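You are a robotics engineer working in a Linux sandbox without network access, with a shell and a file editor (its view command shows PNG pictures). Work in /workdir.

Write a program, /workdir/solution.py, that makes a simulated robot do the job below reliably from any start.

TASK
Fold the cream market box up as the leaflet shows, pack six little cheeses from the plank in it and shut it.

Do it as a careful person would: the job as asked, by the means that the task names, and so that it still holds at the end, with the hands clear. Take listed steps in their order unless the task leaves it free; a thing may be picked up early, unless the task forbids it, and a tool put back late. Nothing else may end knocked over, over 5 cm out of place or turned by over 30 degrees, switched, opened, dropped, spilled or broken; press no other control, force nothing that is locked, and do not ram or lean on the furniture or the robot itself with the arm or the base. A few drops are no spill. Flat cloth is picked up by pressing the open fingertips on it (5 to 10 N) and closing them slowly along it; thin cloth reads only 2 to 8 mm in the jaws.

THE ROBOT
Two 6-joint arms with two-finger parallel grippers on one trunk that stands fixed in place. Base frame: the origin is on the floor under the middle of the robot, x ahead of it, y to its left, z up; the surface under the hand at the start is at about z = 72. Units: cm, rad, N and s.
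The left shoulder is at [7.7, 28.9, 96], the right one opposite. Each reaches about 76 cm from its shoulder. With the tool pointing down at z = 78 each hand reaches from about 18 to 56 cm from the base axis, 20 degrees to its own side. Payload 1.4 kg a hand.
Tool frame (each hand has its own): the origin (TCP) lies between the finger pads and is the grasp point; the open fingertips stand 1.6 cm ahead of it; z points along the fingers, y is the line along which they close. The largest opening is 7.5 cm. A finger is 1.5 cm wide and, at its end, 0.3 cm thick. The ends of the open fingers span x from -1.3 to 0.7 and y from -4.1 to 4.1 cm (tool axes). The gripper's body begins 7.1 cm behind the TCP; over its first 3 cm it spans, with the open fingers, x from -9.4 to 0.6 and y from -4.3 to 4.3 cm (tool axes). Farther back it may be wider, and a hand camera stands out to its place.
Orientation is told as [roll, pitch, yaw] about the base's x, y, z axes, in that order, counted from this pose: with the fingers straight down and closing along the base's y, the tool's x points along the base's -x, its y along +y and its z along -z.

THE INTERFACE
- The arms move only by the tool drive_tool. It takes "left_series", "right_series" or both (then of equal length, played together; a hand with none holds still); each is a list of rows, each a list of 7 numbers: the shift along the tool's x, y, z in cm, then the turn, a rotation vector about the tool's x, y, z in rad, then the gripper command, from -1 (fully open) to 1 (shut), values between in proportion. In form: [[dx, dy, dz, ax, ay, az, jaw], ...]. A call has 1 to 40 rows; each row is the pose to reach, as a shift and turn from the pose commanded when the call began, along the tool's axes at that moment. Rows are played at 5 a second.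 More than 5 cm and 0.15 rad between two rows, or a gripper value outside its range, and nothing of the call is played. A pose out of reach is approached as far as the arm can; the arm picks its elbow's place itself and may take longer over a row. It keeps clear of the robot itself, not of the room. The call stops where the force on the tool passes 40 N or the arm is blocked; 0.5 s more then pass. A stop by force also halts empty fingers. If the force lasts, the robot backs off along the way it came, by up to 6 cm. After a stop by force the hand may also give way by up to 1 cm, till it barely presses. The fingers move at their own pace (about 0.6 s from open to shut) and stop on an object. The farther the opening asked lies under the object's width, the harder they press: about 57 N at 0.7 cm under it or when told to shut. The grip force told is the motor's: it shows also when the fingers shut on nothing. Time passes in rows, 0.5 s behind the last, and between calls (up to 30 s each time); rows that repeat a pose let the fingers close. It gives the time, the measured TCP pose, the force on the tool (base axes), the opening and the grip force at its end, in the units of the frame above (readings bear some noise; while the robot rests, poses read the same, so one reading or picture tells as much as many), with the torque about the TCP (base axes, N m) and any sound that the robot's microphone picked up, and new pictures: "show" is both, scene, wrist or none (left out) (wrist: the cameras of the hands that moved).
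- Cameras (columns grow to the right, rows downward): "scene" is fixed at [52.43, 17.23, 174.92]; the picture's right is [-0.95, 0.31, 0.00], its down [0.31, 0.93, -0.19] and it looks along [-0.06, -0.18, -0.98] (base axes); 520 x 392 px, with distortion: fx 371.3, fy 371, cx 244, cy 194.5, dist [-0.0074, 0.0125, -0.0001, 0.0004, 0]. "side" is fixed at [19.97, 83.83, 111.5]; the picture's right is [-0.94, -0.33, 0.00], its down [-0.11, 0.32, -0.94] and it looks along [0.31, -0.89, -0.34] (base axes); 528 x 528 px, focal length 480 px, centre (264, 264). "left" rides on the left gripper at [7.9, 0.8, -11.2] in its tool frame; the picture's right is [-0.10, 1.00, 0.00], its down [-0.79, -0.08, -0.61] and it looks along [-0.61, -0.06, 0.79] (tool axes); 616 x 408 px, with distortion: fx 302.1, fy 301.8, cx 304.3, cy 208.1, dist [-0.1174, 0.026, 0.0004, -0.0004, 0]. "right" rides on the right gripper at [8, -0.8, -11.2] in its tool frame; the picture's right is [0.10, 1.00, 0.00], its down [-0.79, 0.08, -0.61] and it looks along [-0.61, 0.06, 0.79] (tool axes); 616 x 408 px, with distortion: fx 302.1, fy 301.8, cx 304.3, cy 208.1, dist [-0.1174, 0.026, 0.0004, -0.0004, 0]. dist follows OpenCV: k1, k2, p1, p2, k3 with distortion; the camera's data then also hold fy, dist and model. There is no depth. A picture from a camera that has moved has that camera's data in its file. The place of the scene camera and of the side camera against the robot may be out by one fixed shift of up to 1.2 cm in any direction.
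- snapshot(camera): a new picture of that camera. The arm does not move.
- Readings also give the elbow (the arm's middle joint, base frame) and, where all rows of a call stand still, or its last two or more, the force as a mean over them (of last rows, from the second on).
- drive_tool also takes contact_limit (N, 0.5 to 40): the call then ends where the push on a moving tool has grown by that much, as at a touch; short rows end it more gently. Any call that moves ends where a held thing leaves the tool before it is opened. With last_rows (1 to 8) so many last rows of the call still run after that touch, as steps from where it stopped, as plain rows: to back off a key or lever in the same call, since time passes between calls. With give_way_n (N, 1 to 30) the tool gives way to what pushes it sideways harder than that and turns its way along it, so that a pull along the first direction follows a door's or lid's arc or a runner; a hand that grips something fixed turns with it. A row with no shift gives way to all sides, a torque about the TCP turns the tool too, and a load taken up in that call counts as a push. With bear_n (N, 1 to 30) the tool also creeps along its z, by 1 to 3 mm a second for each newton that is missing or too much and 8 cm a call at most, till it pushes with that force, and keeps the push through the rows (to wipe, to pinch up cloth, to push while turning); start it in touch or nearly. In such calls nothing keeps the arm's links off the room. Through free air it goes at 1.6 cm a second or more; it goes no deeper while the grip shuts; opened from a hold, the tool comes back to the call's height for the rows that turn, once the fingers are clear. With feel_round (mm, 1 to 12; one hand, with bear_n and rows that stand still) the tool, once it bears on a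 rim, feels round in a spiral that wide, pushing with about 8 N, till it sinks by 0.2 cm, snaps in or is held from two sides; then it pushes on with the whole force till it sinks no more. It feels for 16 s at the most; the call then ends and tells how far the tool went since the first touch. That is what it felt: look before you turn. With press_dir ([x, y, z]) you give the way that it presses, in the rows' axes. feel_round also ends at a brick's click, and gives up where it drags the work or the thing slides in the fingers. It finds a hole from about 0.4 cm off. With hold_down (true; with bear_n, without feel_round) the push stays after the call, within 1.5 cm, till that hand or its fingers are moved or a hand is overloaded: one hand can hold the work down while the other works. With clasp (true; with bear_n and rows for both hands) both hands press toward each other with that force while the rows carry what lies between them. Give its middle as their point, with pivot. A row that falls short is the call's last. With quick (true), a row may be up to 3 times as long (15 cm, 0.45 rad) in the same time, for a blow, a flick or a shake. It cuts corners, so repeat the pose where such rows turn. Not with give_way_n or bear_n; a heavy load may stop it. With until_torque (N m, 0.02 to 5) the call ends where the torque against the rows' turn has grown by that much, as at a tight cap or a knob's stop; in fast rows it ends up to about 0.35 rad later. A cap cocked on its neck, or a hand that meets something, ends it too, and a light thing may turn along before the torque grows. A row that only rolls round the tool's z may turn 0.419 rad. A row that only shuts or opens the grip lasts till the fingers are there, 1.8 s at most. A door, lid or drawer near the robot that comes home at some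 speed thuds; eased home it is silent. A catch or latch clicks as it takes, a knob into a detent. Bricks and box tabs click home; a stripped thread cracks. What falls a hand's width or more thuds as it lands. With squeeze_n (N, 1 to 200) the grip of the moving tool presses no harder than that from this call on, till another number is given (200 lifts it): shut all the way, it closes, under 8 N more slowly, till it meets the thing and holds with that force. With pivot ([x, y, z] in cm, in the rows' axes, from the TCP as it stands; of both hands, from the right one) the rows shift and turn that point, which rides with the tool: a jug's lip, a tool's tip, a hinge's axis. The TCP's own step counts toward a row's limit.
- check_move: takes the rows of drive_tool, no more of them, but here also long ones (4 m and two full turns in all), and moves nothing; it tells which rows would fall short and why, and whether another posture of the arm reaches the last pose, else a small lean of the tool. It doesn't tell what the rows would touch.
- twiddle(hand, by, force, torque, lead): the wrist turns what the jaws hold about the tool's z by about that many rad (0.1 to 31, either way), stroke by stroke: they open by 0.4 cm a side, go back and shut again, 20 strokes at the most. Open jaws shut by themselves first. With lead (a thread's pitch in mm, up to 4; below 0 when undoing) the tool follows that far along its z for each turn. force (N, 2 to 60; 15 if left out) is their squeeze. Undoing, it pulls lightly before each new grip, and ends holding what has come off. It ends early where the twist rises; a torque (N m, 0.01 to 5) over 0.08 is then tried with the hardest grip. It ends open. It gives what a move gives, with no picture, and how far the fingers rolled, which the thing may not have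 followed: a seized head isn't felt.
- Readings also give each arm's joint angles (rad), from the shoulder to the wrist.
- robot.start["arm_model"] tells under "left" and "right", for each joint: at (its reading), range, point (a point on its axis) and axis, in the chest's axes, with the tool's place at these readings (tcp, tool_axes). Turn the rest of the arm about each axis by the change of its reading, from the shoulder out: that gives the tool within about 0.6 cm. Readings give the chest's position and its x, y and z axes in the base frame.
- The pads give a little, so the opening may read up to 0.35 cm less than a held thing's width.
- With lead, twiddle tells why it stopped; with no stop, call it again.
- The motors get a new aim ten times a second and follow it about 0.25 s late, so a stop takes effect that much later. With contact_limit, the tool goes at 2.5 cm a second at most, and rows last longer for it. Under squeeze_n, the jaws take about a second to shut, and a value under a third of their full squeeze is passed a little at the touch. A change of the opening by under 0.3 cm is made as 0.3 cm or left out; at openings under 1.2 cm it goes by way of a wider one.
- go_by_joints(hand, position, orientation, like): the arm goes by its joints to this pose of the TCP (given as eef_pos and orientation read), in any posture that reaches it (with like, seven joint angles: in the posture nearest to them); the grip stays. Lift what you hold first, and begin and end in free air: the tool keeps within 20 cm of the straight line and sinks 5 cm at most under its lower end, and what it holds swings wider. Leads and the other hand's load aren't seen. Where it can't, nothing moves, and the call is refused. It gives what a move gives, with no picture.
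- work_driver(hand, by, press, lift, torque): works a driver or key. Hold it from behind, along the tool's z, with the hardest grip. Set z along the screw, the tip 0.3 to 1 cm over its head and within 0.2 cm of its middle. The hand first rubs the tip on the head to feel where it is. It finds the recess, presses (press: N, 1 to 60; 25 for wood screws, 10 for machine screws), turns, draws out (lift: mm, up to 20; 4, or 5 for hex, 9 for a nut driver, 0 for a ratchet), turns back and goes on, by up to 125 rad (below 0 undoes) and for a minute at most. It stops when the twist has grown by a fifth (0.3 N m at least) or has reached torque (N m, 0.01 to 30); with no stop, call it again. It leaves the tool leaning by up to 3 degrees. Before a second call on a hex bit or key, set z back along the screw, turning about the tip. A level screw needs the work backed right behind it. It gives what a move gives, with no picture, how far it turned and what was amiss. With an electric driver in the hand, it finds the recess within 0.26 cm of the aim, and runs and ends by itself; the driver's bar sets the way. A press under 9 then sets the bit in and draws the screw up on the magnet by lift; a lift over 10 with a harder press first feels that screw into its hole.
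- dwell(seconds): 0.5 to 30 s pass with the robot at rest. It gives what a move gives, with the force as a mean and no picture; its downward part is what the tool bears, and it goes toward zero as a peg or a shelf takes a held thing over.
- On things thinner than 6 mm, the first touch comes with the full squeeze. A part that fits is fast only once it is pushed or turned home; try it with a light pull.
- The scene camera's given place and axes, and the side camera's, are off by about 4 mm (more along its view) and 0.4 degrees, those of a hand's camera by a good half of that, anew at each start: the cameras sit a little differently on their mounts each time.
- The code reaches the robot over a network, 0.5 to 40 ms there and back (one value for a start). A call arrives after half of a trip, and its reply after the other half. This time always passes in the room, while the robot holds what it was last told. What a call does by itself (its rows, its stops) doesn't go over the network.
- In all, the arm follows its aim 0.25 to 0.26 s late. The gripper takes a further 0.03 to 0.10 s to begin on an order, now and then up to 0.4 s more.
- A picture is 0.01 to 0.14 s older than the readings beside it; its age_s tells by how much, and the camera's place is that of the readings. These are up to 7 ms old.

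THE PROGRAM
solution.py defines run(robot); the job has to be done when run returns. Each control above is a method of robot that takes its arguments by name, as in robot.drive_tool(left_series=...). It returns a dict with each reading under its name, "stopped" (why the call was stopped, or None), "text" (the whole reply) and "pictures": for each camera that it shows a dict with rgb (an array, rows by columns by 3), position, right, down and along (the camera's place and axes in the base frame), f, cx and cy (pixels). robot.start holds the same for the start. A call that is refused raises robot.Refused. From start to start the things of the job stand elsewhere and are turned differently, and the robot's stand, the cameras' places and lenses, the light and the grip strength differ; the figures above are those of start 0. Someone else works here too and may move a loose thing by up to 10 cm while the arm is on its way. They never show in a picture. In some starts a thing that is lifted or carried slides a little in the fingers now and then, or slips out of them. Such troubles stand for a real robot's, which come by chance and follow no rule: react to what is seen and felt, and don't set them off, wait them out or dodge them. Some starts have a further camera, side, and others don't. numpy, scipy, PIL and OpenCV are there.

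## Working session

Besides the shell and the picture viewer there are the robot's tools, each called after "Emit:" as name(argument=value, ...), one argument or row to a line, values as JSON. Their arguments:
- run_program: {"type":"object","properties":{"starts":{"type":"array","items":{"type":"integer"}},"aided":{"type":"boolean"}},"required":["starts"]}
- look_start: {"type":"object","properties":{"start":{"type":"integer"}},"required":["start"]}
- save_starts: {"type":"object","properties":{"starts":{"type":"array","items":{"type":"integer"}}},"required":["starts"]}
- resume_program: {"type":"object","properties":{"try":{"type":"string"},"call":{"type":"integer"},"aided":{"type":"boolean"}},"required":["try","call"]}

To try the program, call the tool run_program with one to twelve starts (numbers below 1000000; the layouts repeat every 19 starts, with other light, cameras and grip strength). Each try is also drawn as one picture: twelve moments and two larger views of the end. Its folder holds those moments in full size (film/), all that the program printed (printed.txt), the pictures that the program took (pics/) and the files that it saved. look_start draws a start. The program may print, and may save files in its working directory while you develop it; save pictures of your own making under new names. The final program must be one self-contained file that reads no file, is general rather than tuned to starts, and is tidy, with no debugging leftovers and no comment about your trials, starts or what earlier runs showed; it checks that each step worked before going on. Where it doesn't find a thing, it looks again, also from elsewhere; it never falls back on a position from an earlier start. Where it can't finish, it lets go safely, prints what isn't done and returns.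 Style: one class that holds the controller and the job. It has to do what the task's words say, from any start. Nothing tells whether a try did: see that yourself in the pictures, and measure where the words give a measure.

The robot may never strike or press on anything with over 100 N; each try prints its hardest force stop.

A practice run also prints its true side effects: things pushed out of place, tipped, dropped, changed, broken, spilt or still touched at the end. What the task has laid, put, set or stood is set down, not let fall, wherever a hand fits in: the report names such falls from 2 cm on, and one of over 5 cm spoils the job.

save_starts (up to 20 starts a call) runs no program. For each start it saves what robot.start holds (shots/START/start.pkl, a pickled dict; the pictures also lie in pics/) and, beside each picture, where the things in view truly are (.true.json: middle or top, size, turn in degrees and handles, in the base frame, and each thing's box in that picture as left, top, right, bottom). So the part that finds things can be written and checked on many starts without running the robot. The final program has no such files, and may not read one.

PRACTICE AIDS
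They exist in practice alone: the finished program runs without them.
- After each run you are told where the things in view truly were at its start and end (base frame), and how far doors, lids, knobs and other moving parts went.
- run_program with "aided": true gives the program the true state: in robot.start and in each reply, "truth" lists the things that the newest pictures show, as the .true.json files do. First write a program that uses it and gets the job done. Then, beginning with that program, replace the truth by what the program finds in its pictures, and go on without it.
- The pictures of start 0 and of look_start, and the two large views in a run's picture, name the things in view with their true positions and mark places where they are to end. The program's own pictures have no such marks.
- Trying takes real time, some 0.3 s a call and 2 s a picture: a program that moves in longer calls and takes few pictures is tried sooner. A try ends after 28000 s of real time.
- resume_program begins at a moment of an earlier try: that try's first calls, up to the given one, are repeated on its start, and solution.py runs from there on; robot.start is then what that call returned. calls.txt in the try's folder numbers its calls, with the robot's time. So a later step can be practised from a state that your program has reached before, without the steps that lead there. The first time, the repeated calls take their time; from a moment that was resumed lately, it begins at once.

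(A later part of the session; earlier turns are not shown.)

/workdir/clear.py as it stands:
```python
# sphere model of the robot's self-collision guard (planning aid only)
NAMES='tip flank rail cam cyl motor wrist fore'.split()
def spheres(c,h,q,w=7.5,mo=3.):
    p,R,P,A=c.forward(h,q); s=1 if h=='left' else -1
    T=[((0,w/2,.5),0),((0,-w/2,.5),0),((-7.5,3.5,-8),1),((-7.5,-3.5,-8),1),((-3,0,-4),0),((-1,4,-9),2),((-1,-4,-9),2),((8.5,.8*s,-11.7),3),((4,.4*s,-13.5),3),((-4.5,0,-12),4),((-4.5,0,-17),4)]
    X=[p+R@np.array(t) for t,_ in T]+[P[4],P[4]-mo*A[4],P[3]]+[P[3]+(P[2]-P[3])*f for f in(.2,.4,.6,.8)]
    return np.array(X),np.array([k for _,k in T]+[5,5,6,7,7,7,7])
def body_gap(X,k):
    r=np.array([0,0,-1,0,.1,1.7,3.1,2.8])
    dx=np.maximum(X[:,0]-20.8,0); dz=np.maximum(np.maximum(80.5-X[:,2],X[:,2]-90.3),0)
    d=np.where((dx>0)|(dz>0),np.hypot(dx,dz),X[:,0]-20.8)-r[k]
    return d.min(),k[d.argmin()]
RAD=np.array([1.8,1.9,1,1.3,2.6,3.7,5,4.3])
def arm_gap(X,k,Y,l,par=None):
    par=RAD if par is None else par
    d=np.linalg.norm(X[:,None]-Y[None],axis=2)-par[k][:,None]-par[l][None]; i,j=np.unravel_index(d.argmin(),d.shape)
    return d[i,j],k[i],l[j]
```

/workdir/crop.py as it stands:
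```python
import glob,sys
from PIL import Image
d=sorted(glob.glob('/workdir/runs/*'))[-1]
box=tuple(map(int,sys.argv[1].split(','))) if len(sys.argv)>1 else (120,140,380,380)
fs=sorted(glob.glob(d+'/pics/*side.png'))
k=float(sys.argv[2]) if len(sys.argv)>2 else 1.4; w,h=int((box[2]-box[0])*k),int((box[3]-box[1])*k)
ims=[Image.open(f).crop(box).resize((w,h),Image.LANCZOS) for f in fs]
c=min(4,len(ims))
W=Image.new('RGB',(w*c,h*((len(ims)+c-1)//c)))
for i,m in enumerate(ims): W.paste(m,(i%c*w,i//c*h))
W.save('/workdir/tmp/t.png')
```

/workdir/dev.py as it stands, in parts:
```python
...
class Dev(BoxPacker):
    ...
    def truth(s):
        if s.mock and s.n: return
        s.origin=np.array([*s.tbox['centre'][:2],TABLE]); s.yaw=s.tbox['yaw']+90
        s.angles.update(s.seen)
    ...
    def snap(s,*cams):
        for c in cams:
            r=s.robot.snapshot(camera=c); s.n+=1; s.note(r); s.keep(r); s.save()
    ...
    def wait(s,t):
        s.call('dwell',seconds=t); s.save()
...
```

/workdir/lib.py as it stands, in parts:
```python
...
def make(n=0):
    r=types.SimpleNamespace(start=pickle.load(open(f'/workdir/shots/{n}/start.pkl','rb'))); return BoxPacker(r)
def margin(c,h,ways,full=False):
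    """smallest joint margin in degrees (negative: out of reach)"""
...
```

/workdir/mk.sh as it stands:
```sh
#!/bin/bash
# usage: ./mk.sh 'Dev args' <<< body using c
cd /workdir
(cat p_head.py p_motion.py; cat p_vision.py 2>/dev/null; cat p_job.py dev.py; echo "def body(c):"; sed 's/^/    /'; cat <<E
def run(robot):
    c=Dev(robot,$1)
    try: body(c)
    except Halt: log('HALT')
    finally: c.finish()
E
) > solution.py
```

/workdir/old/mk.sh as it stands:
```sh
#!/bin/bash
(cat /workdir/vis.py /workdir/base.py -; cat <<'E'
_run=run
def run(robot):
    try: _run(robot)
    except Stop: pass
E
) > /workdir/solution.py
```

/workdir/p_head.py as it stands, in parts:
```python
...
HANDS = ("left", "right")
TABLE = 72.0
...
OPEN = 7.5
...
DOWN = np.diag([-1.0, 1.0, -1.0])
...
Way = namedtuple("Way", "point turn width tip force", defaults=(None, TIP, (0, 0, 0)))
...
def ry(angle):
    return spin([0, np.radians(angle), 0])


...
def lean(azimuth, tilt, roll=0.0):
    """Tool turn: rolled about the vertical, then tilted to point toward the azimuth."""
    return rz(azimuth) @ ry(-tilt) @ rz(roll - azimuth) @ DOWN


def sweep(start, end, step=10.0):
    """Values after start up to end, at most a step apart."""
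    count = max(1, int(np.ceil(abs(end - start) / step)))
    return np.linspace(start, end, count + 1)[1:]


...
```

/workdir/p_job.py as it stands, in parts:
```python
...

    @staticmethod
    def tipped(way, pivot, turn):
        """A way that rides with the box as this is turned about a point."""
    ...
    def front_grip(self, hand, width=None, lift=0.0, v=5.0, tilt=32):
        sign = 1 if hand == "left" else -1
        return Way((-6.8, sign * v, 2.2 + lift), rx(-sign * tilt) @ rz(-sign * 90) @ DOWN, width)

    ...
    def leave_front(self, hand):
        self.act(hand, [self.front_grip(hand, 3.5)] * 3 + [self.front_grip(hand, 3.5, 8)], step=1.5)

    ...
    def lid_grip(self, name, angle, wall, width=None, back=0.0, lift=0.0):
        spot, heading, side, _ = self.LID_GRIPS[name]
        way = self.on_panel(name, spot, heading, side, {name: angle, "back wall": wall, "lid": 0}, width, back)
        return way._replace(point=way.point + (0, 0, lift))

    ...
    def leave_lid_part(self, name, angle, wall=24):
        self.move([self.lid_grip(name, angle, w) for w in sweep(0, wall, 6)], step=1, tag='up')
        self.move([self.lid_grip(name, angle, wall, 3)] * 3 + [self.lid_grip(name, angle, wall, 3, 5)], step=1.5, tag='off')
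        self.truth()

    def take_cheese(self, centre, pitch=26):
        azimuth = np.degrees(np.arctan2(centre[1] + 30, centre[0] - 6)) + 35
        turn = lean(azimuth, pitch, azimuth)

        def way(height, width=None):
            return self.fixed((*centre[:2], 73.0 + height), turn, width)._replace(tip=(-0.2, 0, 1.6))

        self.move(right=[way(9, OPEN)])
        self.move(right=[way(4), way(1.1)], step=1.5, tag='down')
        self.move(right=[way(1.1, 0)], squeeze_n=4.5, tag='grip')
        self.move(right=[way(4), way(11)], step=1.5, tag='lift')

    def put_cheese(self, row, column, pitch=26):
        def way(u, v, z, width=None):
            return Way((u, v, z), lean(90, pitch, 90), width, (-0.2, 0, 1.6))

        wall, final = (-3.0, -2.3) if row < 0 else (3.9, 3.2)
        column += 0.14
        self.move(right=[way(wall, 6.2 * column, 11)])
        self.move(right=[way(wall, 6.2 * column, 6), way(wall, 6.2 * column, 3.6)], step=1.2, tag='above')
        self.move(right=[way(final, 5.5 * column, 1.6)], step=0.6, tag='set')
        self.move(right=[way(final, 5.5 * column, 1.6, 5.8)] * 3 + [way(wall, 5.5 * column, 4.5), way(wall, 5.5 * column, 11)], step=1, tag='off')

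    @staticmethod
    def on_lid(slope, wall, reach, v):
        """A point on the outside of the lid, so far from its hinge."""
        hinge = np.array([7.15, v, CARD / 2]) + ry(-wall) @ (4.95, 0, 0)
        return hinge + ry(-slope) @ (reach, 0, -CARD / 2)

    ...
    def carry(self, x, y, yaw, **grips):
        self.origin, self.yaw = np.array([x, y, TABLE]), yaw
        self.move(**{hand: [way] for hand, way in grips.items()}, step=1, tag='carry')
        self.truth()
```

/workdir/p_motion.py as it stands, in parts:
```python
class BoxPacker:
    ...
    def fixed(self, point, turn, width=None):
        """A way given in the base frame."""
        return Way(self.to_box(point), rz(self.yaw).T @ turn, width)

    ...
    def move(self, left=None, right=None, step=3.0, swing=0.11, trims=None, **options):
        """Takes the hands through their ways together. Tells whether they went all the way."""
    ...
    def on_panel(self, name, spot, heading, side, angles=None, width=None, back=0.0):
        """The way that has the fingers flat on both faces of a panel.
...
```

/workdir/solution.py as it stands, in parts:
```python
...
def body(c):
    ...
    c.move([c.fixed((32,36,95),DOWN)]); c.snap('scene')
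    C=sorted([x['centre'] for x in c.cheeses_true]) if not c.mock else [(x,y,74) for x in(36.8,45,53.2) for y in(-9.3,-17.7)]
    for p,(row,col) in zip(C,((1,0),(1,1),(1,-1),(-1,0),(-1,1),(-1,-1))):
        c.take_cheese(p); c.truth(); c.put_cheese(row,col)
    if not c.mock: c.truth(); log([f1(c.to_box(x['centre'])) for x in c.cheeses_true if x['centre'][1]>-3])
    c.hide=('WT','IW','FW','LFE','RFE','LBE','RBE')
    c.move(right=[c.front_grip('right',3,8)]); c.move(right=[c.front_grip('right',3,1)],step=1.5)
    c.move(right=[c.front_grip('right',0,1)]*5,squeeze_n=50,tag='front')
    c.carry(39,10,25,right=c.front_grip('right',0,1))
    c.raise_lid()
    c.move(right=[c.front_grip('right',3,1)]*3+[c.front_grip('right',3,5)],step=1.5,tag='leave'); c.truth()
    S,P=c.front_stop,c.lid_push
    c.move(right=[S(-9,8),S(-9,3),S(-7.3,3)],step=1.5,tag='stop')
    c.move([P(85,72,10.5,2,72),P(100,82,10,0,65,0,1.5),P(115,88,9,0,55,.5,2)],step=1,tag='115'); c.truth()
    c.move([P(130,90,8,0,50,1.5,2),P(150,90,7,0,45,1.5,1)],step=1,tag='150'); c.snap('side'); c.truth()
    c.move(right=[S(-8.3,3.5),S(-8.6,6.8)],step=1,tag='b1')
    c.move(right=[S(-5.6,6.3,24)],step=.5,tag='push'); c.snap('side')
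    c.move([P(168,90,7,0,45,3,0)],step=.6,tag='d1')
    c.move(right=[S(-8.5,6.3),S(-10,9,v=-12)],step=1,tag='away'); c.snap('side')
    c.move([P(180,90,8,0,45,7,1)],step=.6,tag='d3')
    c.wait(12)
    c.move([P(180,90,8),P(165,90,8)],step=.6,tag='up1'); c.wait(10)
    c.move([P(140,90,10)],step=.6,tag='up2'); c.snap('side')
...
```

```bash
cd /workdir && ./mk.sh 'resume=(55,212)' <<'EOF'
c.truth()
S,P=c.front_stop,c.lid_push
def tipat(slope,fold): return c.on_lid(slope,90,13.25,0)+ry(-slope-fold)@(4.15,0,0)
def push(slope,fold,f,pitch=24,gap=0):
    u,_,z=tipat(slope,fold); return S(u-gap,z-1.0,pitch)._replace(force=(f,0,0))
c.move(right=[S(-8.3,3.5),S(-9.5,7.5)],step=1,tag='b1')
c.move([P(156,90,7,0,45,2,1)],step=.6,tag='156')
c.move(right=[push(154,57,0,gap=.7),push(154,57,.5),push(154,70,1.5),push(154,85,2),push(154,100,2.5),push(154,108,2.5)],step=.6,tag='push'); c.snap('side')
c.move([P(168,90,7,0,45,5,1)],step=.6,tag='d1')
c.move(right=[S(-8.5,6.3),S(-10,9,v=-12)],step=1,tag='away'); c.snap('side')
c.move([P(180,90,8,0,45,7,1)],step=.6,tag='d3')
c.wait(12)
c.move([P(180,90,8),P(165,90,8)],step=.6,tag='up1'); c.wait(20)
c.move([P(140,90,10)],step=.6,tag='up2'); c.snap('side')
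EOF
python3 dry.py 0
```

```text
call 1 right 0.1 flank @7;
call 3 right 0.9 flank @1; arms 1.9 tip-tip @11;
call 5 arms 1.7 tip-tip @1;
call 6 right 1.0 flank @4;
dry ok
```

Emit:
resume_program(
  try="runs/055_start0",
  call=212,
  aided=true,
)

```text
start 0: the program ran to its end; ended at 658 s after 13 calls; force stops 0; side effects: crottin on the floor; crottin was dropped, not set down; picture: runs/056_start0/film.png
truly, at the start (base frame, cm): cream market box middle [41.6, 13.0, 72.1], turned -88.0 degrees; little cheese middle [45.0, -17.7, 74.2], turned 120.0 degrees; cream market box inside top [41.8, 13.0, 72.3], turned -88.0 degrees; little cheese middle [36.8, -17.7, 74.2], turned -5.0 degrees; little cheese middle [36.8, -9.3, 74.2], turned -59.0 degrees; little cheese middle [53.2, -17.7, 74.2], turned 66.0 degrees; little cheese middle [45.0, -9.3, 74.2], turned -162.0 degrees; little cheese middle [53.2, -9.3, 74.2], turned -56.0 degrees; plank middle [45.0, -13.5, 72.5], turned -90.0 degrees; cream market box front wall middle [32.0, 12.6, 72.1], turned to -0.0 degrees (shut 90.0, open 0.0); cream market box wall top middle [29.2, 12.5, 72.1], turned to 0.0 degrees (shut 90.0, open 0.0); cream market box inner wall middle [26.5, 12.4, 72.1], turned to 0.0 degrees (shut 90.0, open 0.0); cream market box right front ear middle [32.4, 0.5, 72.1], turned to -0.0 degrees (shut 90.0, open 0.0); cream market box right side middle [42.1, 0.9, 72.1], turned to 0.0 degrees (shut 90.0, open 0.0); cream market box left front ear middle [31.4, 24.7, 72.1], turned to -0.0 degrees (shut 90.0, open 0.0); cream market box left side middle [41.2, 25.1, 72.1], turned to -0.0 degrees (shut 90.0, open 0.0)
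truly, at the end (base frame, cm): cream market box middle [23.9, 5.2, 72.1], turned -42.0 degrees; little cheese middle [26.6, 7.7, 73.5], turned 77.0 degrees; cream market box inside top [24.0, 5.3, 72.3], turned -42.0 degrees; little cheese middle [45.0, -9.3, 74.2], turned -162.0 degrees; little cheese middle [53.2, -17.7, 74.2], turned 66.0 degrees; little cheese middle [53.2, -9.3, 74.2], turned -56.0 degrees; little cheese middle [45.0, -17.7, 74.2], turned 120.0 degrees; cream market box wall top middle [19.3, 0.1, 77.1], turned to 80.1 degrees (shut 90.0, open 0.0); cream market box inner wall middle [19.6, 0.4, 74.8], turned to 98.9 degrees (shut 90.0, open 0.0); cream market box front wall middle [19.1, -0.2, 74.6], turned to 89.5 degrees (shut 90.0, open 0.0); cream market box left side middle [16.6, 11.6, 74.6], turned to 88.6 degrees (shut 90.0, open 0.0); cream market box left back ear middle [23.5, 15.3, 74.7], turned to 80.1 degrees (shut 90.0, open 0.0); cream market box right front ear middle [24.4, -4.4, 74.7], turned to 89.6 degrees (shut 90.0, open 0.0); cream market box right side middle [31.1, -1.2, 74.6], turned to 88.7 degrees (shut 90.0, open 0.0); cream market box right back ear middle [33.9, 5.9, 74.7], turned to 82.8 degrees (shut 90.0, open 0.0); cream market box back wall middle [30.1, 12.3, 73.1], turned to 23.0 degrees (shut 90.0, open 0.0)
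truly, parts that move: cream market box front wall turns from 90 (shut) to 0 (open) degrees: -0 at the start, -0 to 89.5 on the way, 89.5 at the end; cream market box wall top turns from 90 (shut) to 0 (open) degrees: 0 at the start, 0 to 80.1 on the way, 80.1 at the end; cream market box inner wall turns from 90 (shut) to 0 (open) degrees: 0 at the start, 0 to 98.9 on the way, 98.9 at the end; cream market box right front ear turns from 90 (shut) to 0 (open) degrees: -0 at the start, -0 to 89.6 on the way, 89.6 at the end; cream market box right side turns from 90 (shut) to 0 (open) degrees: 0 at the start, 0 to 88.7 on the way, 88.7 at the end; cream market box left front ear turns from 90 (shut) to 0 (open) degrees: -0 at the start, -0 to -0 on the way, -0 at the end; cream market box left side turns from 90 (shut) to 0 (open) degrees: -0 at the start, -0 to 88.6 on the way, 88.6 at the end; cream market box lid flap turns from 90 (shut) to 0 (open) degrees: 98.1 at the start, 56.5 to 98.2 on the way, 56.5 at the end
```

```bash
cd /workdir && ./lg 200 | tail -24; python3 crop.py 200,200,400,380 1.5
```

```text
/workdir/runs/056_start0
213 b1 r(-19.8 4.2 18.8) d(-10.3 5.2 11.3) F(0.2 1.0 0.3) B(0.0 0.0)+0/3 RLW=90 L=2 LF=56 BW=24 LLW=90 RS=89  right hand out of reach, approached as far as the arm can: row 14 (row 14: joint 6 at its 
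214 156 l(0.6 1.4 6.8) d(-0.2 1.4 -1.3) F(-0.6 0.3 -2.5) B(0.0 0.0)+0/0 LS=89 BW=23 RS=89 
215 push r(-15.1 2.8 15.2) d(-9.9 3.8 9.2) F(-1.2 -0.3 4.7) B(0.0 0.0)+0/0 LS=89 BW=23 RS=89  right hand out of reach, approached as far as the arm can: row 13 (row 13: the arm would meet the robot's 
217 d1 l(0.5 2.3 5.5) d(0.2 2.3 -1.2) F(-0.4 -0.9 0.7) B(0.0 0.0)+0/0 LS=89 BW=23  left hand out of reach, approached as far as the arm can: row 2 (row 2: the arm would meet the robot's body; short by
218 away r(-15.1 2.8 15.2) d(-5.1 14.8 6.2) F(-1.5 -1.3 5.1) B(0.0 0.0)+0/0 LS=89 BW=23  right hand out of reach, approached as far as the arm can: row 1 (row 1: the arm would meet the robot's body; s
220 d3 l(0.5 2.3 5.5) d(1.3 2.3 0.3) F(-0.5 0.7 0.4) B(0.0 0.0)+0/0 LS=89 BW=23  left hand out of reach, approached as far as the arm can: row 1 (row 1: the arm would meet the robot's body; short by 0
222 up1 l(0.5 2.3 5.5) d(1.0 2.3 -1.8) F(-0.0 0.5 0.0) B(0.0 0.0)+0/0 LS=89 BW=23  left hand out of reach, approached as far as the arm can: row 1 (row 1: the arm would meet the robot's body; short by
224 up2 l(-0.4 0.2 11.4) d(0.0 0.2 -0.2) F(1.2 0.4 -2.3) B(0.0 0.0)+0/0 LS=89 RS=89 
```

View /workdir/tmp/t.png

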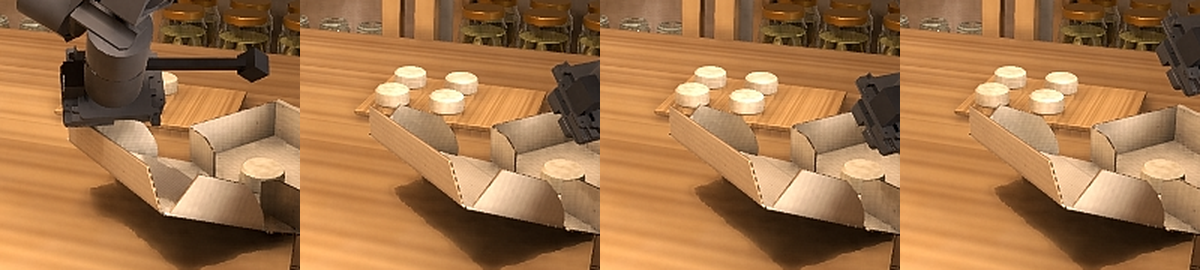

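```bash
cd /workdir && python3 - <<'EOF'
s=open('p_job.py').read()
a=s.index('    def take_cheese'); b=s.index('    @staticmethod\n    def on_lid')
s=s[:a]+'''    def take_cheese(self, centre, pitch=26):
        azimuth = np.degrees(np.arctan2(centre[1] + 30, centre[0] - 6)) + 35
        turn = lean(azimuth, pitch, azimuth)

        def way(height, width=None):
            return self.fixed((*centre[:2], 73.0 + height), turn, width)._replace(tip=(0.1, 0, 1.6))

        self.move(right=[way(9, OPEN)])
        self.move(right=[way(4), way(0.3)], step=1.5, tag='down')
        self.move(right=[way(0.3, 0)], squeeze_n=5, tag='grip', show='wrist')
        self.move(right=[way(4), way(11)], step=1.5, tag='lift')

    def put_cheese(self, row, column, pitch=26):
        turn = ry(10 if row < 0 else 0) @ lean(90, pitch, 90)

        def way(u, v, z, width=None):
            return Way((u, v, z), turn, width, (0.1, 0, 1.6))

        wall, final, low = (-3.0, -2.5, 1.3) if row < 0 else (3.7, 3.3, 0.9)
        self.move(right=[way(wall, 6.2 * column, 11)])
        self.move(right=[way(wall, 6.2 * column, 6), way(wall, 6.2 * column, low + 1.6)], step=1.2, tag='above')
        self.move(right=[way(final, 5.7 * column, low)], step=0.6, tag='set')
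        self.move(right=[way(final, 5.7 * column, low, 5.7)] * 3 + [way(wall, 5.7 * column, 4.5), way(wall, 5.7 * column, 11)], step=1, tag='off')

'''+s[b:]
s=s.replace("[self.lid_grip(name, angle, wall, 3)] * 3 + [self.lid_grip(name, angle, wall, 3, 5)]","[self.lid_grip(name, angle, wall, 5.5)] * 3 + [self.lid_grip(name, angle, wall, 5.5, 5)]")
open('p_job.py','w').write(s)
s=open('tmp/pack.txt').read()
s=s.replace('0.6*FIN','92')
s=s[:s.index("c.move([P(130")]+'''c.move([P(130,90,8,0,50,1.5,2),P(148,90,7,0,45,1.5,1)],step=1,tag='150'); c.truth()
def tipat(slope,fold): return c.on_lid(slope,90,13.25,0)+ry(-slope-fold)@(4.15,0,0)
def push(slope,fold,f,pitch=24,gap=0):
    u,_,z=tipat(slope,fold); return S(u-gap,z-1.0,pitch)._replace(force=(f,0,0))
c.move(right=[S(-8.3,3.5),S(-9.3,7.5)],step=1,tag='b1')
c.move([P(156,90,7,0,45,2,1)],step=.6,tag='156')
c.move(right=[push(154,57,0,gap=.7),push(154,57,.5),push(154,70,1.5),push(154,85,2),push(154,100,2.5),push(154,108,2.5)],step=.6,tag='push'); c.snap('side')
c.move([P(168,90,7,0,45,5,1)],step=.6,tag='d1')
c.move(right=[S(-8.5,6.3),S(-9,9,v=-12)],step=1,tag='away'); c.snap('side')
c.move([P(180,90,8,0,45,7,1)],step=.6,tag='d3')
c.wait(12)
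c.move([P(180,90,8),P(165,90,8)],step=.6,tag='up1'); c.wait(20)
c.move([P(140,90,10)],step=.6,tag='up2'); c.snap('side')
'''
s=s.replace('c.carry(39,10,25','c.carry(40,10,30')
open('tmp/pack.txt','w').write(s)
EOF
(echo "n='lid flap'; FIN=100
c.move([c.lid_grip(n,a,0,lift=-.5) for a in sweep(50,FIN)],step=1,tag='over')
c.wait(8)"; cat tmp/pack.txt) | ./mk.sh 'resume=(49,143)'; python3 dry.py 0
```

```text
call 58 right 1.7 flank @4;
call 59 right 1.7 flank @1;
call 60 right 2.6 flank @1;
call 65 right 2.9 flank @5;
call 68 right 2.6 flank @7;
call 70 arms 0.9 tip-tip @10;
call 72 arms 0.6 tip-tip @1;
call 73 arms 1.7 tip-tip @1;
dry ok
```

Emit:
resume_program(
  try="runs/049_start0",
  call=143,
  aided=true,
)

```text
start 0: the program ran to its end; ended at 650 s after 80 calls; force stops 0; side effects: cheese box lid is still touched; picture: runs/057_start0/film.png
truly, at the start (base frame, cm): cream market box middle [41.6, 13.0, 72.1], turned -88.0 degrees; little cheese middle [45.0, -17.7, 74.2], turned 120.0 degrees; cream market box inside top [41.8, 13.0, 72.3], turned -88.0 degrees; little cheese middle [36.8, -17.7, 74.2], turned -5.0 degrees; little cheese middle [36.8, -9.3, 74.2], turned -59.0 degrees; little cheese middle [53.2, -17.7, 74.2], turned 66.0 degrees; little cheese middle [45.0, -9.3, 74.2], turned -162.0 degrees; little cheese middle [53.2, -9.3, 74.2], turned -56.0 degrees; plank middle [45.0, -13.5, 72.5], turned -90.0 degrees; cream market box front wall middle [32.0, 12.6, 72.1], turned to -0.0 degrees (shut 90.0, open 0.0); cream market box wall top middle [29.2, 12.5, 72.1], turned to 0.0 degrees (shut 90.0, open 0.0); cream market box inner wall middle [26.5, 12.4, 72.1], turned to 0.0 degrees (shut 90.0, open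 0.0); cream market box right front ear middle [32.4, 0.5, 72.1], turned to -0.0 degrees (shut 90.0, open 0.0); cream market box right side middle [42.1, 0.9, 72.1], turned to 0.0 degrees (shut 90.0, open 0.0); cream market box left front ear middle [31.4, 24.7, 72.1], turned to -0.0 degrees (shut 90.0, open 0.0); cream market box left side middle [41.2, 25.1, 72.1], turned to -0.0 degrees (shut 90.0, open 0.0)
truly, at the end (base frame, cm): cream market box middle [40.6, 8.7, 72.1], turned -66.0 degrees; little cheese middle [44.6, 9.5, 73.5], turned 51.0 degrees; cream market box inside top [40.8, 8.8, 72.3], turned -66.0 degrees; little cheese middle [42.2, 15.1, 73.5], turned -16.0 degrees; little cheese middle [46.4, 4.3, 73.5], turned 176.0 degrees; little cheese middle [38.9, 7.0, 73.5], turned -111.0 degrees; little cheese middle [36.8, 12.4, 73.5], turned 129.0 degrees; little cheese middle [41.0, 1.6, 73.5], turned -2.0 degrees; cream market box lid middle [42.9, 9.8, 81.0], turned to 61.2 degrees (shut 90.0, open 0.0); cream market box lid flap middle [36.3, 6.7, 84.6], turned to 46.6 degrees (shut 90.0, open 0.0); cream market box left lid wing middle [37.9, 17.6, 79.7], turned to 90.0 degrees (shut 90.0, open 0.0); cream market box right front ear middle [37.2, -0.3, 74.7], turned to 89.6 degrees (shut 90.0, open 0.0); cream market box wall top middle [34.4, 5.9, 77.1], turned to 79.4 degrees (shut 90.0, open 0.0); cream market box right lid wing middle [45.5, 0.8, 79.7], turned to 88.1 degrees (shut 90.0, open 0.0); cream market box inner wall middle [34.7, 6.0, 74.8], turned to 99.6 degrees (shut 90.0, open 0.0); cream market box front wall middle [34.1, 5.7, 74.6], turned to 89.5 degrees (shut 90.0, open 0.0)
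truly, parts that move: cream market box front wall turns from 90 (shut) to 0 (open) degrees: -0 at the start, -0 to 89.7 on the way, 89.5 at the end; cream market box wall top turns from 90 (shut) to 0 (open) degrees: 0 at the start, 0 to 80.1 on the way, 79.4 at the end; cream market box inner wall turns from 90 (shut) to 0 (open) degrees: 0 at the start, 0 to 100.4 on the way, 99.6 at the end; cream market box right front ear turns from 90 (shut) to 0 (open) degrees: -0 at the start, -0 to 89.6 on the way, 89.6 at the end; cream market box right side turns from 90 (shut) to 0 (open) degrees: 0 at the start, 0 to 88.7 on the way, 88.7 at the end; cream market box left front ear turns from 90 (shut) to 0 (open) degrees: -0 at the start, -0 to -0 on the way, -0 at the end; cream market box left side turns from 90 (shut) to 0 (open) degrees: -0 at the start, -0 to 89 on the way, 89 at the end; cream market box lid flap turns from 90 (shut) to 0 (open) degrees: 43.1 at the start, 33.6 to 104.4 on the way, 46.6 at the end
```

```bash
cd /workdir && ./lg 200 | grep -E "grip|lift|set|^\[" | cut -c1-110; ./lg 200 | tail -19; python3 crop.py 200,200,400,380 1.5
```

```text
154 grip r(1.3 -26.7 1.4) d(0.0 -0.1 0.1) F(-0.4 0.4 -0.1) w4.94 B(0.0 0.0)+0/0 RLW=92 
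155 lift r(0.9 -26.6 11.6) d(-0.3 -0.0 -0.4) F(0.8 0.6 -0.6) w4.94 B(0.0 0.0)+0/0 RLW=92 LLW=90 
158 set r(3.4 -0.2 1.1) d(0.1 -0.2 0.2) F(-0.0 -0.1 -0.6) w4.94 B(0.0 0.0)+0/0 BW=26 
162 grip r(2.1 -18.2 1.4) d(-0.0 0.0 0.1) F(-0.0 0.8 0.6) w4.94 B(0.0 0.0)+0/0 RLW=92 BW=26 
163 lift r(1.7 -18.5 11.5) d(-0.4 -0.3 -0.5) F(-0.3 0.3 -1.5) w4.94 B(0.0 0.0)+0/0 RLW=92 BW=26 
166 set r(3.2 5.7 1.1) d(-0.1 0.0 0.2) F(0.9 0.8 0.2) w4.94 B(0.1 0.1)-1/0 BW=26 LLW=90 
170 grip r(9.4 -27.4 1.4) d(-0.0 0.1 0.1) F(0.0 0.2 0.6) w4.90 B(0.3 0.3)-2/0 RLW=92 BW=26 L=3 LLW=90 
171 lift r(9.0 -27.4 11.5) d(-0.4 -0.0 -0.5) F(1.1 0.1 -1.7) w4.90 B(0.3 0.3)-2/0 RLW=92 L=3 BW=26 LLW=90 
174 set r(3.2 -5.8 1.2) d(-0.1 -0.1 0.3) F(-0.1 -0.4 0.4) w4.90 B(0.3 -0.2)+2/0 BW=26 RLW=92 
178 grip r(10.6 -18.8 1.5) d(-0.0 0.2 0.2) F(0.0 0.6 1.0) w4.94 B(0.6 -0.3)+3/0 RLW=92 BW=26 L=3 
179 lift r(10.3 -19.1 11.4) d(-0.3 -0.1 -0.6) F(1.8 1.1 -2.0) w4.94 B(0.6 -0.3)+3/0 RLW=92 L=3 BW=26 LF=57 
182 set r(-2.8 -0.1 1.3) d(-0.3 -0.1 0.0) F(-0.4 -0.1 0.8) w4.94 B(0.0 0.0)+0/0 BW=26 
186 grip r(16.0 -28.4 1.3) d(-0.1 0.1 0.0) F(-0.5 0.3 -0.2) w4.94 B(0.0 0.0)+0/0 RLW=92 L=3 BW=26 LLW=90 
187 lift r(15.9 -28.4 11.3) d(-0.3 0.1 -0.7) F(0.9 0.3 -0.7) w4.94 B(0.0 0.0)+0/0 RLW=92 L=3 LF=57 LLW=90 
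190 set r(-2.6 5.9 1.8) d(-0.1 0.2 0.5) F(0.1 -0.9 0.6) w4.94 B(0.0 0.0)+0/0 BW=26 
194 grip r(17.2 -20.0 1.4) d(0.0 0.2 0.1) F(0.6 -0.3 1.4) w4.94 B(0.0 0.0)+0/0 RLW=92 L=3 BW=26 LF=57 
195 lift r(16.8 -20.1 11.2) d(-0.3 0.0 -0.8) F(-1.1 0.5 -1.4) w4.94 B(0.0 0.0)+0/0 RLW=92 LF=57 L=3 BW=26 
198 set r(-2.7 -5.7 1.8) d(-0.2 0.0 0.5) F(-2.1 -1.3 1.0) w4.94 B(0.0 0.0)+0/0 BW=26 
['(3.9 -1.0 1.5)', '(3.9 5.2 1.5)', '(3.5 -6.4 1.5)', '(-2.3 -0.9 1.5)', '(-2.1 4.8 1.5)', '(-2.6 -6.8 1.5)']
200  r(-6.8 -5.2 10.1) d(-0.0 -0.2 -0.1) F(1.7 0.9 -0.4) B(0.0 0.0)+0/0 RS=89 LS=89 BW=26 
201  r(-6.7 -5.0 3.5) d(0.1 0.0 0.3) F(-0.6 0.2 0.4) B(0.0 0.0)+0/0 RS=89 BW=26 LS=89 
202 front r(-6.9 -5.1 3.3) d(-0.1 -0.1 0.1) F(0.9 1.0 -0.1) w0.87 B(0.2 0.1)+1/0 RS=89 LS=89 BW=26 
203 carry r(-7.2 -4.9 3.2) d(-0.4 0.1 -0.0) F(-2.2 -0.8 0.4) w0.87 B(-0.1 0.6)+1/0 RS=89 LS=89 BW=26 
204  l(21.3 16.0 11.2) d(-0.2 -0.0 0.1) F(-2.9 0.4 1.4) B(0.0 0.0)+0/0 RS=89 LLW=90 LF=57 L=3 
205 under l(21.5 9.2 6.3) d(0.1 0.0 0.3) F(-0.4 0.7 0.9) B(0.0 0.0)+0/0 LLW=90 RS=89 L=3 LF=57 
206 up l(13.1 8.9 14.6) d(0.3 0.4 -0.5) F(-0.2 0.4 -0.4) B(0.0 0.0)+0/0 LLW=90 RS=89 L=9 LF=57 
207 leave r(-7.1 -5.2 6.8) d(-0.3 -0.2 -0.4) F(0.7 0.5 -1.0) B(0.0 0.0)+0/0 LLW=90 L=9 RS=89 LF=57 
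208 stop r(-7.5 -0.8 3.2) d(-0.2 0.2 0.2) F(-4.6 -0.9 3.6) B(0.0 0.0)+0/0 LLW=90 L=9 LF=57 RS=89 
209 115 l(3.5 0.1 13.2) d(-0.1 0.1 -0.1) F(2.5 0.5 0.3) B(0.0 -1.9)-7/0 L=24 LF=57 LLW=90 RS=89 
210 150 l(1.3 -0.0 9.3) d(0.0 -0.0 0.4) F(1.3 1.7 2.3) B(-0.0 -0.1)+0/0 L=52 LF=57 LLW=90 BW=90 RLW=92 
211 b1 r(-9.3 -0.9 7.4) d(0.0 0.1 -0.1) F(1.9 0.1 -1.6) B(0.0 0.0)+0/0 L=52 LF=57 LLW=90 BW=90 RLW=92 
212 156 l(0.7 0.1 8.3) d(-0.1 0.1 0.2) F(0.2 -0.2 2.2) B(0.0 0.0)+0/0 L=62 LF=57 LLW=90 BW=90 
213 push r(-5.4 -1.0 5.9) d(-0.1 -0.0 0.0) F(-5.5 -2.6 0.9) B(0.0 0.0)+0/0 L=62 LF=104 LLW=90 BW=90 RLW=92 
215 d1 l(1.4 -0.3 7.7) d(1.1 -0.3 1.0) F(2.8 1.4 9.0) B(0.0 0.0)+0/0 L=70 LF=93 BW=84 LLW=90 
216 away r(-8.9 -12.0 8.9) d(0.1 0.0 -0.1) F(0.7 1.4 -2.3) B(-0.0 -0.1)+0/0 L=75 BW=90 LLW=90 LF=58 LS=89 
218 d3 l(-0.1 0.5 5.3) d(0.8 0.5 0.1) F(1.0 2.8 8.9) B(-0.0 -0.1)+0/0 L=86 BW=90 LLW=90 LF=36 LS=89 
220 up1 l(-0.5 -0.1 7.3) d(0.0 -0.1 -0.0) F(0.2 -0.2 0.0) B(-0.0 -0.1)+0/0 L=78 LF=46 LLW=90 BW=86 LS=89 
222 up2 l(-0.6 0.1 11.4) d(-0.2 0.1 -0.3) F(-0.4 -0.2 -0.6) B(-0.0 -0.1)+0/0 L=61 LF=47 LLW=90 RLW=88 BW=82 
```

View /workdir/tmp/t.png

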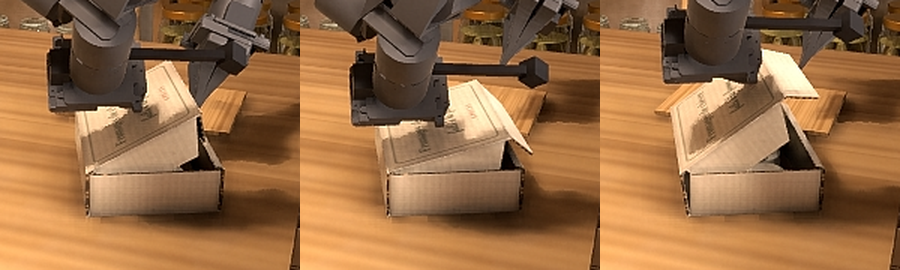

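```bash
cd /workdir && ./mk.sh 'resume=(57,210)' <<'EOF'
c.truth()
S,P=c.front_stop,c.lid_push
def tipat(slope,fold): return c.on_lid(slope,90,13.25,0)+ry(-slope-fold)@(4.15,0,0)
def push(slope,fold,f,pitch=24,gap=0):
    u,_,z=tipat(slope,fold); return S(u-gap,z-1.0,pitch,-3)._replace(force=(f,0,0))
c.move(right=[S(-8.3,3.5),S(-9.3,7.5,v=-3)],step=1,tag='b1')
c.move([P(148,90,8.5,3,50,0,0),P(148,90,10,4,50,0,1),P(155,90,10,4,50,1.5,1)],step=.6,tag='156')
c.move(right=[push(154,57,0,gap=.7),push(154,57,.5),push(154,70,1.5),push(154,85,2),push(154,100,2.5),push(154,108,2.5)],step=.6,tag='push')
c.move([P(162,90,10,4,50,5,3)],step=.6,tag='d1')
c.move([P(169,90,10,4,50,7,3)],step=.6,tag='d1'); c.snap('side')
c.move(right=[S(-8.5,6.3,v=-3),S(-9,9,v=-12)],step=1,tag='away'); c.snap('side')
c.move([P(180,90,10,4,50,7,2)],step=.6,tag='d3')
c.wait(12)
c.move([P(180,90,10,4,50),P(165,90,10,4,50)],step=.6,tag='up1'); c.wait(20)
c.move([P(140,90,10,4,50)],step=.6,tag='up2'); c.snap('side')
EOF
python3 dry.py 0
```

```text
dry ok
```

Emit:
resume_program(
  try="runs/057_start0",
  call=210,
  aided=true,
)

```text
start 0: the program ran to its end; ended at 653 s after 14 calls; force stops 0; side effects: cheese box lid is still touched; picture: runs/058_start0/film.png
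truly, at the start (base frame, cm): cream market box middle [41.6, 13.0, 72.1], turned -88.0 degrees; little cheese middle [45.0, -17.7, 74.2], turned 120.0 degrees; cream market box inside top [41.8, 13.0, 72.3], turned -88.0 degrees; little cheese middle [36.8, -17.7, 74.2], turned -5.0 degrees; little cheese middle [36.8, -9.3, 74.2], turned -59.0 degrees; little cheese middle [53.2, -17.7, 74.2], turned 66.0 degrees; little cheese middle [45.0, -9.3, 74.2], turned -162.0 degrees; little cheese middle [53.2, -9.3, 74.2], turned -56.0 degrees; plank middle [45.0, -13.5, 72.5], turned -90.0 degrees; cream market box front wall middle [32.0, 12.6, 72.1], turned to -0.0 degrees (shut 90.0, open 0.0); cream market box wall top middle [29.2, 12.5, 72.1], turned to 0.0 degrees (shut 90.0, open 0.0); cream market box inner wall middle [26.5, 12.4, 72.1], turned to 0.0 degrees (shut 90.0, open 0.0); cream market box right front ear middle [32.4, 0.5, 72.1], turned to -0.0 degrees (shut 90.0, open 0.0); cream market box right side middle [42.1, 0.9, 72.1], turned to 0.0 degrees (shut 90.0, open 0.0); cream market box left front ear middle [31.4, 24.7, 72.1], turned to -0.0 degrees (shut 90.0, open 0.0); cream market box left side middle [41.2, 25.1, 72.1], turned to -0.0 degrees (shut 90.0, open 0.0)
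truly, at the end (base frame, cm): cream market box middle [41.6, 11.9, 72.1], turned -45.0 degrees; little cheese middle [44.9, 14.0, 73.5], turned 71.0 degrees; little cheese middle [40.6, 18.4, 73.5], turned 4.0 degrees; little cheese middle [48.5, 10.1, 73.5], turned -162.0 degrees; cream market box lid flap middle [37.7, 8.1, 84.4], turned to 28.8 degrees (shut 90.0, open 0.0); cream market box lid middle [43.1, 13.4, 80.6], turned to 64.0 degrees (shut 90.0, open 0.0); cream market box left lid wing middle [35.7, 19.1, 79.3], turned to 90.0 degrees (shut 90.0, open 0.0); cream market box wall top middle [36.7, 7.1, 77.1], turned to 79.3 degrees (shut 90.0, open 0.0); cream market box inner wall middle [37.0, 7.3, 74.8], turned to 99.7 degrees (shut 90.0, open 0.0); cream market box left side middle [34.7, 18.8, 74.6], turned to 89.0 degrees (shut 90.0, open 0.0); cream market box front wall middle [36.5, 6.8, 74.6], turned to 89.5 degrees (shut 90.0, open 0.0); cream market box right front ear middle [41.5, 2.3, 74.7], turned to 89.6 degrees (shut 90.0, open 0.0); cream market box left back ear middle [41.5, 21.6, 74.6], turned to 89.0 degrees (shut 90.0, open 0.0); cream market box back wall middle [46.9, 17.1, 74.6], turned to 82.9 degrees (shut 90.0, open 0.0); cream market box right lid wing middle [48.7, 6.0, 79.3], turned to 88.0 degrees (shut 90.0, open 0.0); plank middle [45.0, -13.5, 72.5], turned -90.0 degrees
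truly, parts that move: cream market box front wall turns from 90 (shut) to 0 (open) degrees: -0 at the start, -0 to 89.7 on the way, 89.5 at the end; cream market box wall top turns from 90 (shut) to 0 (open) degrees: 0 at the start, 0 to 80.1 on the way, 79.3 at the end; cream market box inner wall turns from 90 (shut) to 0 (open) degrees: 0 at the start, 0 to 100.5 on the way, 99.7 at the end; cream market box right front ear turns from 90 (shut) to 0 (open) degrees: -0 at the start, -0 to 89.6 on the way, 89.6 at the end; cream market box right side turns from 90 (shut) to 0 (open) degrees: 0 at the start, 0 to 88.7 on the way, 88.6 at the end; cream market box left front ear turns from 90 (shut) to 0 (open) degrees: -0 at the start, -0 to -0 on the way, -0 at the end; cream market box left side turns from 90 (shut) to 0 (open) degrees: -0 at the start, -0 to 89.1 on the way, 89 at the end; cream market box lid flap turns from 90 (shut) to 0 (open) degrees: 98.1 at the start, 13.2 to 98.2 on the way, 28.8 at the end
```

```bash
cd /workdir && ./lg 200 | tail -19; python3 crop.py 200,200,400,380 1.5
```

```text
/workdir/runs/058_start0
211 b1 r(-9.3 -2.8 7.4) d(0.0 0.2 -0.1) F(0.6 0.5 -0.5) B(0.0 0.0)+0/0 L=52 LF=57 LLW=90 BW=90 
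212 156 l(-2.1 4.1 9.5) d(-0.2 0.1 0.1) F(0.5 0.1 1.1) B(-0.1 0.1)+0/0 LF=57 LLW=90 L=62 LS=89 
213 push r(-5.2 -3.2 6.0) d(0.1 -0.2 0.1) F(-3.3 -1.0 1.2) B(1.0 0.9)+9/0 LF=86 L=65 LLW=90 RLW=92 
214 d1 l(-2.5 4.2 8.3) d(-0.2 0.2 0.0) F(3.3 -0.0 3.7) B(1.6 1.3)+13/0 LF=62 L=71 LLW=90 LS=89 
215 d1 l(-3.0 4.7 6.4) d(-0.3 0.7 -0.7) F(2.1 0.6 4.3) B(2.2 2.4)+21/0 LF=17 L=82 LLW=90 LS=89 
217 away r(-9.0 -11.9 8.8) d(0.0 0.1 -0.2) F(0.3 0.2 -0.5) B(2.2 2.4)+21/0 LLW=90 L=85 LS=89 LF=37 
219 d3 l(-4.1 4.5 5.3) d(-1.2 0.5 0.0) F(0.3 4.2 9.5) B(2.2 2.4)+21/0 L=87 LF=13 LLW=90 LS=89 
221 up1 l(-2.8 3.9 7.9) d(-0.3 -0.1 0.0) F(-1.1 0.6 -0.7) B(2.2 2.4)+21/0 LF=29 L=80 LLW=90 LS=89 
223 up2 l(-0.5 4.1 11.3) d(-0.1 0.1 -0.4) F(0.4 0.2 -0.8) B(2.2 2.4)+21/0 LF=29 L=64 LLW=90 LS=89 
```

View /workdir/tmp/t.png

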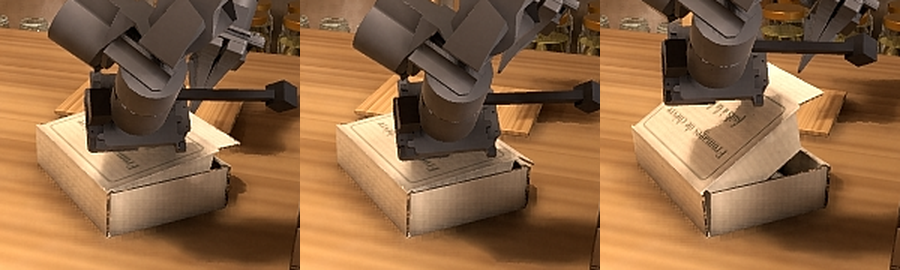

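```bash
cd /workdir && head -12 runs/049_start0/log.txt | cut -c1-160; cat > tmp/p7.py <<'EOF'
exec(open('/workdir/lib.py').read()); exec(open('/workdir/clear.py').read())
c=make(0)
def ev(h,ways):
    out=[];worst=99;jm=999
    for w in ways:
        m,j,q=margin(c,h,[w],True); jm=min(jm,m)
        if m<-50: return -90,-9,None
        X,k=spheres(c,h,q,0.5); g,_=body_gap(X,k)
        z=(X[:,2]-72-np.array([-9,1,2.5,1.5,3.5,4,4,4])[k]).min()
        worst=min(worst,g,z+2); out.append((X,k))
    return jm,worst,out
res=[]
for name,spot,heads in(('left lid wing',(15.8,10.6),(-150,-135,-120)),('right lid wing',(15.8,-10.6),(150,135,120))):
  for hd in heads:
    for side in(1,-1):
      for x,y,yaw in[(x,y,a) for x in(40,46) for y in(10,18) for a in(0,25,50,70)]:
        c.origin=np.array([x,y,72.]); c.yaw=yaw
        ways=[c.on_panel(name,spot,hd,side,{'back wall':b,'lid':l,name:n}) for b,l,n in((26,2,20),(10,40,10),(0,90,0),(0,137,0))]
        for h in HANDS:
            jm,g,o=ev(h,ways)
            if jm>0: res.append((min(jm/3,g),h,name,hd,side,x,y,yaw,round(jm),round(g,1)))
for r in sorted(res,reverse=True)[:25]: print(r[1:])
EOF
time python3 tmp/p7.py
```

```text
110 carry r(-6.5 -4.8 2.9) d(0.3 0.2 1.1) F(0.5 -4.1 4.1) w0.87 B(1.3 0.4)+1/1  
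111  r(-6.8 -5.2 9.5) d(-0.0 -0.2 -0.7) F(-1.0 -0.4 -0.9) B(0.0 0.0)+0/0  
112  r(14.8 -63.0 22.9) d(-0.1 0.0 -0.1) F(-2.6 -0.2 -1.9) B(0.0 0.0)+0/0 L=3 BW=29 
113  l(16.0 -15.5 13.8) d(-0.1 0.2 0.2) F(-0.7 1.4 0.9) B(0.0 0.0)+0/0 L=3 BW=29 
114 at l(17.6 -11.6 6.4) d(-0.1 0.0 -0.3) F(-0.0 -0.9 -1.0) B(0.0 0.0)+0/0 L=3 BW=29 
115 pinch l(17.4 -11.5 6.6) d(-0.3 0.1 -0.1) F(0.9 0.8 2.2) w0.23 B(0.0 -0.1)+0/3 RLW=24 L=8 BW=26 
117 down l(19.5 -10.5 2.7) d(0.0 0.2 0.7) F(-0.9 0.7 0.6) w0.19 B(0.9 0.2)+0/27 RLW=46 BW=26 
118 over l(19.7 -7.1 1.1) d(0.2 -0.0 0.4) F(0.1 0.9 1.1) w0.19 B(1.2 0.5)+0/27 RLW=154 BW=26 
121 back l(19.8 -8.9 2.4) d(0.3 0.2 0.0) F(2.3 1.3 3.8) w0.19 B(1.3 0.1)+1/26 RLW=93 BW=26 
122 carry l(19.6 -9.0 2.7) d(0.1 0.1 0.2) F(-2.5 2.2 1.0) w0.19 B(1.3 0.3)+0/27 RLW=92 BW=26 
123 up l(17.3 -9.0 6.8) d(-0.1 0.1 -0.6) F(1.3 -0.1 -0.8) w0.19 B(0.1 -0.1)+1/5 RLW=93 L=2 BW=26 
124 off l(13.8 -9.0 10.4) d(0.2 -0.1 -0.3) F(1.3 -0.7 -0.2) B(0.0 -0.1)+1/0 RLW=92 L=2 BW=26 
('left', 'left lid wing', -150, -1, 46, 10, 70, 32, np.float64(3.7))
('left', 'left lid wing', -150, -1, 46, 18, 70, 26, np.float64(2.2))
('left', 'left lid wing', -150, -1, 46, 10, 50, 0, np.float64(2.9))
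('left', 'left lid wing', -150, -1, 40, 18, 70, 14, np.float64(-0.6))
('left', 'left lid wing', -150, -1, 40, 10, 70, 23, np.float64(-0.6))
('left', 'left lid wing', -135, -1, 46, 10, 50, 7, np.float64(-1.0))
('left', 'left lid wing', -150, -1, 40, 10, 50, 16, np.float64(-1.1))
('left', 'left lid wing', -135, -1, 46, 18, 50, 2, np.float64(-1.5))
('left', 'left lid wing', -135, -1, 40, 10, 70, 8, np.float64(-2.1))
('left', 'left lid wing', -135, -1, 46, 10, 70, 22, np.float64(-2.1))
('left', 'left lid wing', -135, -1, 46, 18, 70, 5, np.float64(-3.6))
real	0m8.964s
user	0m8.956s
sys	0m0.062s
```

```bash
cd /workdir && ./mk.sh 'resume=(41,109)' <<'EOF'
c.truth(); c.hide=('WT','IW','FW','LFE','RFE','LBE','RBE','LS','RS')
c.carry(41,11,50,right=c.front_grip('right',0))
c.leave_front('right'); c.move(right=[c.fixed((32,-40,95),DOWN)]); c.truth()
n='left lid wing'
def G(b,l,w=None,wing=0,back=0,dz=0):
    way=c.on_panel(n,(15.8,10.8),-150,-1,{'back wall':b,'lid':l,n:wing},w,back); return way._replace(point=way.point+(0,0,dz))
b=c.angles['back wall']
g=G(b,2,5,20)._replace(point=G(b,2).point); out=g._replace(point=g.point+(1.5,5,1.2))
c.move([out._replace(point=out.point+(0,0,8))]); c.move([out,g],step=1.5,tag='at')
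c.move([g._replace(width=0)]*6,squeeze_n=50,tag='pinch')
c.move([G(b,10,wing=8)],step=1)
c.origin,c.yaw=np.array([46,10,TABLE]),70
c.move([G(b,10,wing=8)],step=1,tag='carry')
c.move([G(18,28,wing=4),G(8,48),G(0,70,dz=-.5)],step=1,tag='70')
c.move([G(0,a,dz=-1.2) for a in sweep(70,120)],step=1,tag='120'); c.snap('side')
c.move([G(0,a,dz=-1.5) for a in sweep(120,141)],step=1,tag='141'); c.snap('side')
c.wait(12)
c.move([G(0,a,dz=-.5) for a in sweep(141,100)]+[G(8,85)],step=1,tag='back')
c.move([G(8,85,4)]*4,tag='open'); c.wait(3); c.move([G(8,85,4)],tag='rest'); c.snap('side')
EOF
python3 dry.py 0
```

```text
call 4 left joint 0.4 j3 @9;
call 5 left joint 1.2 j3 @1;
dry ok
```

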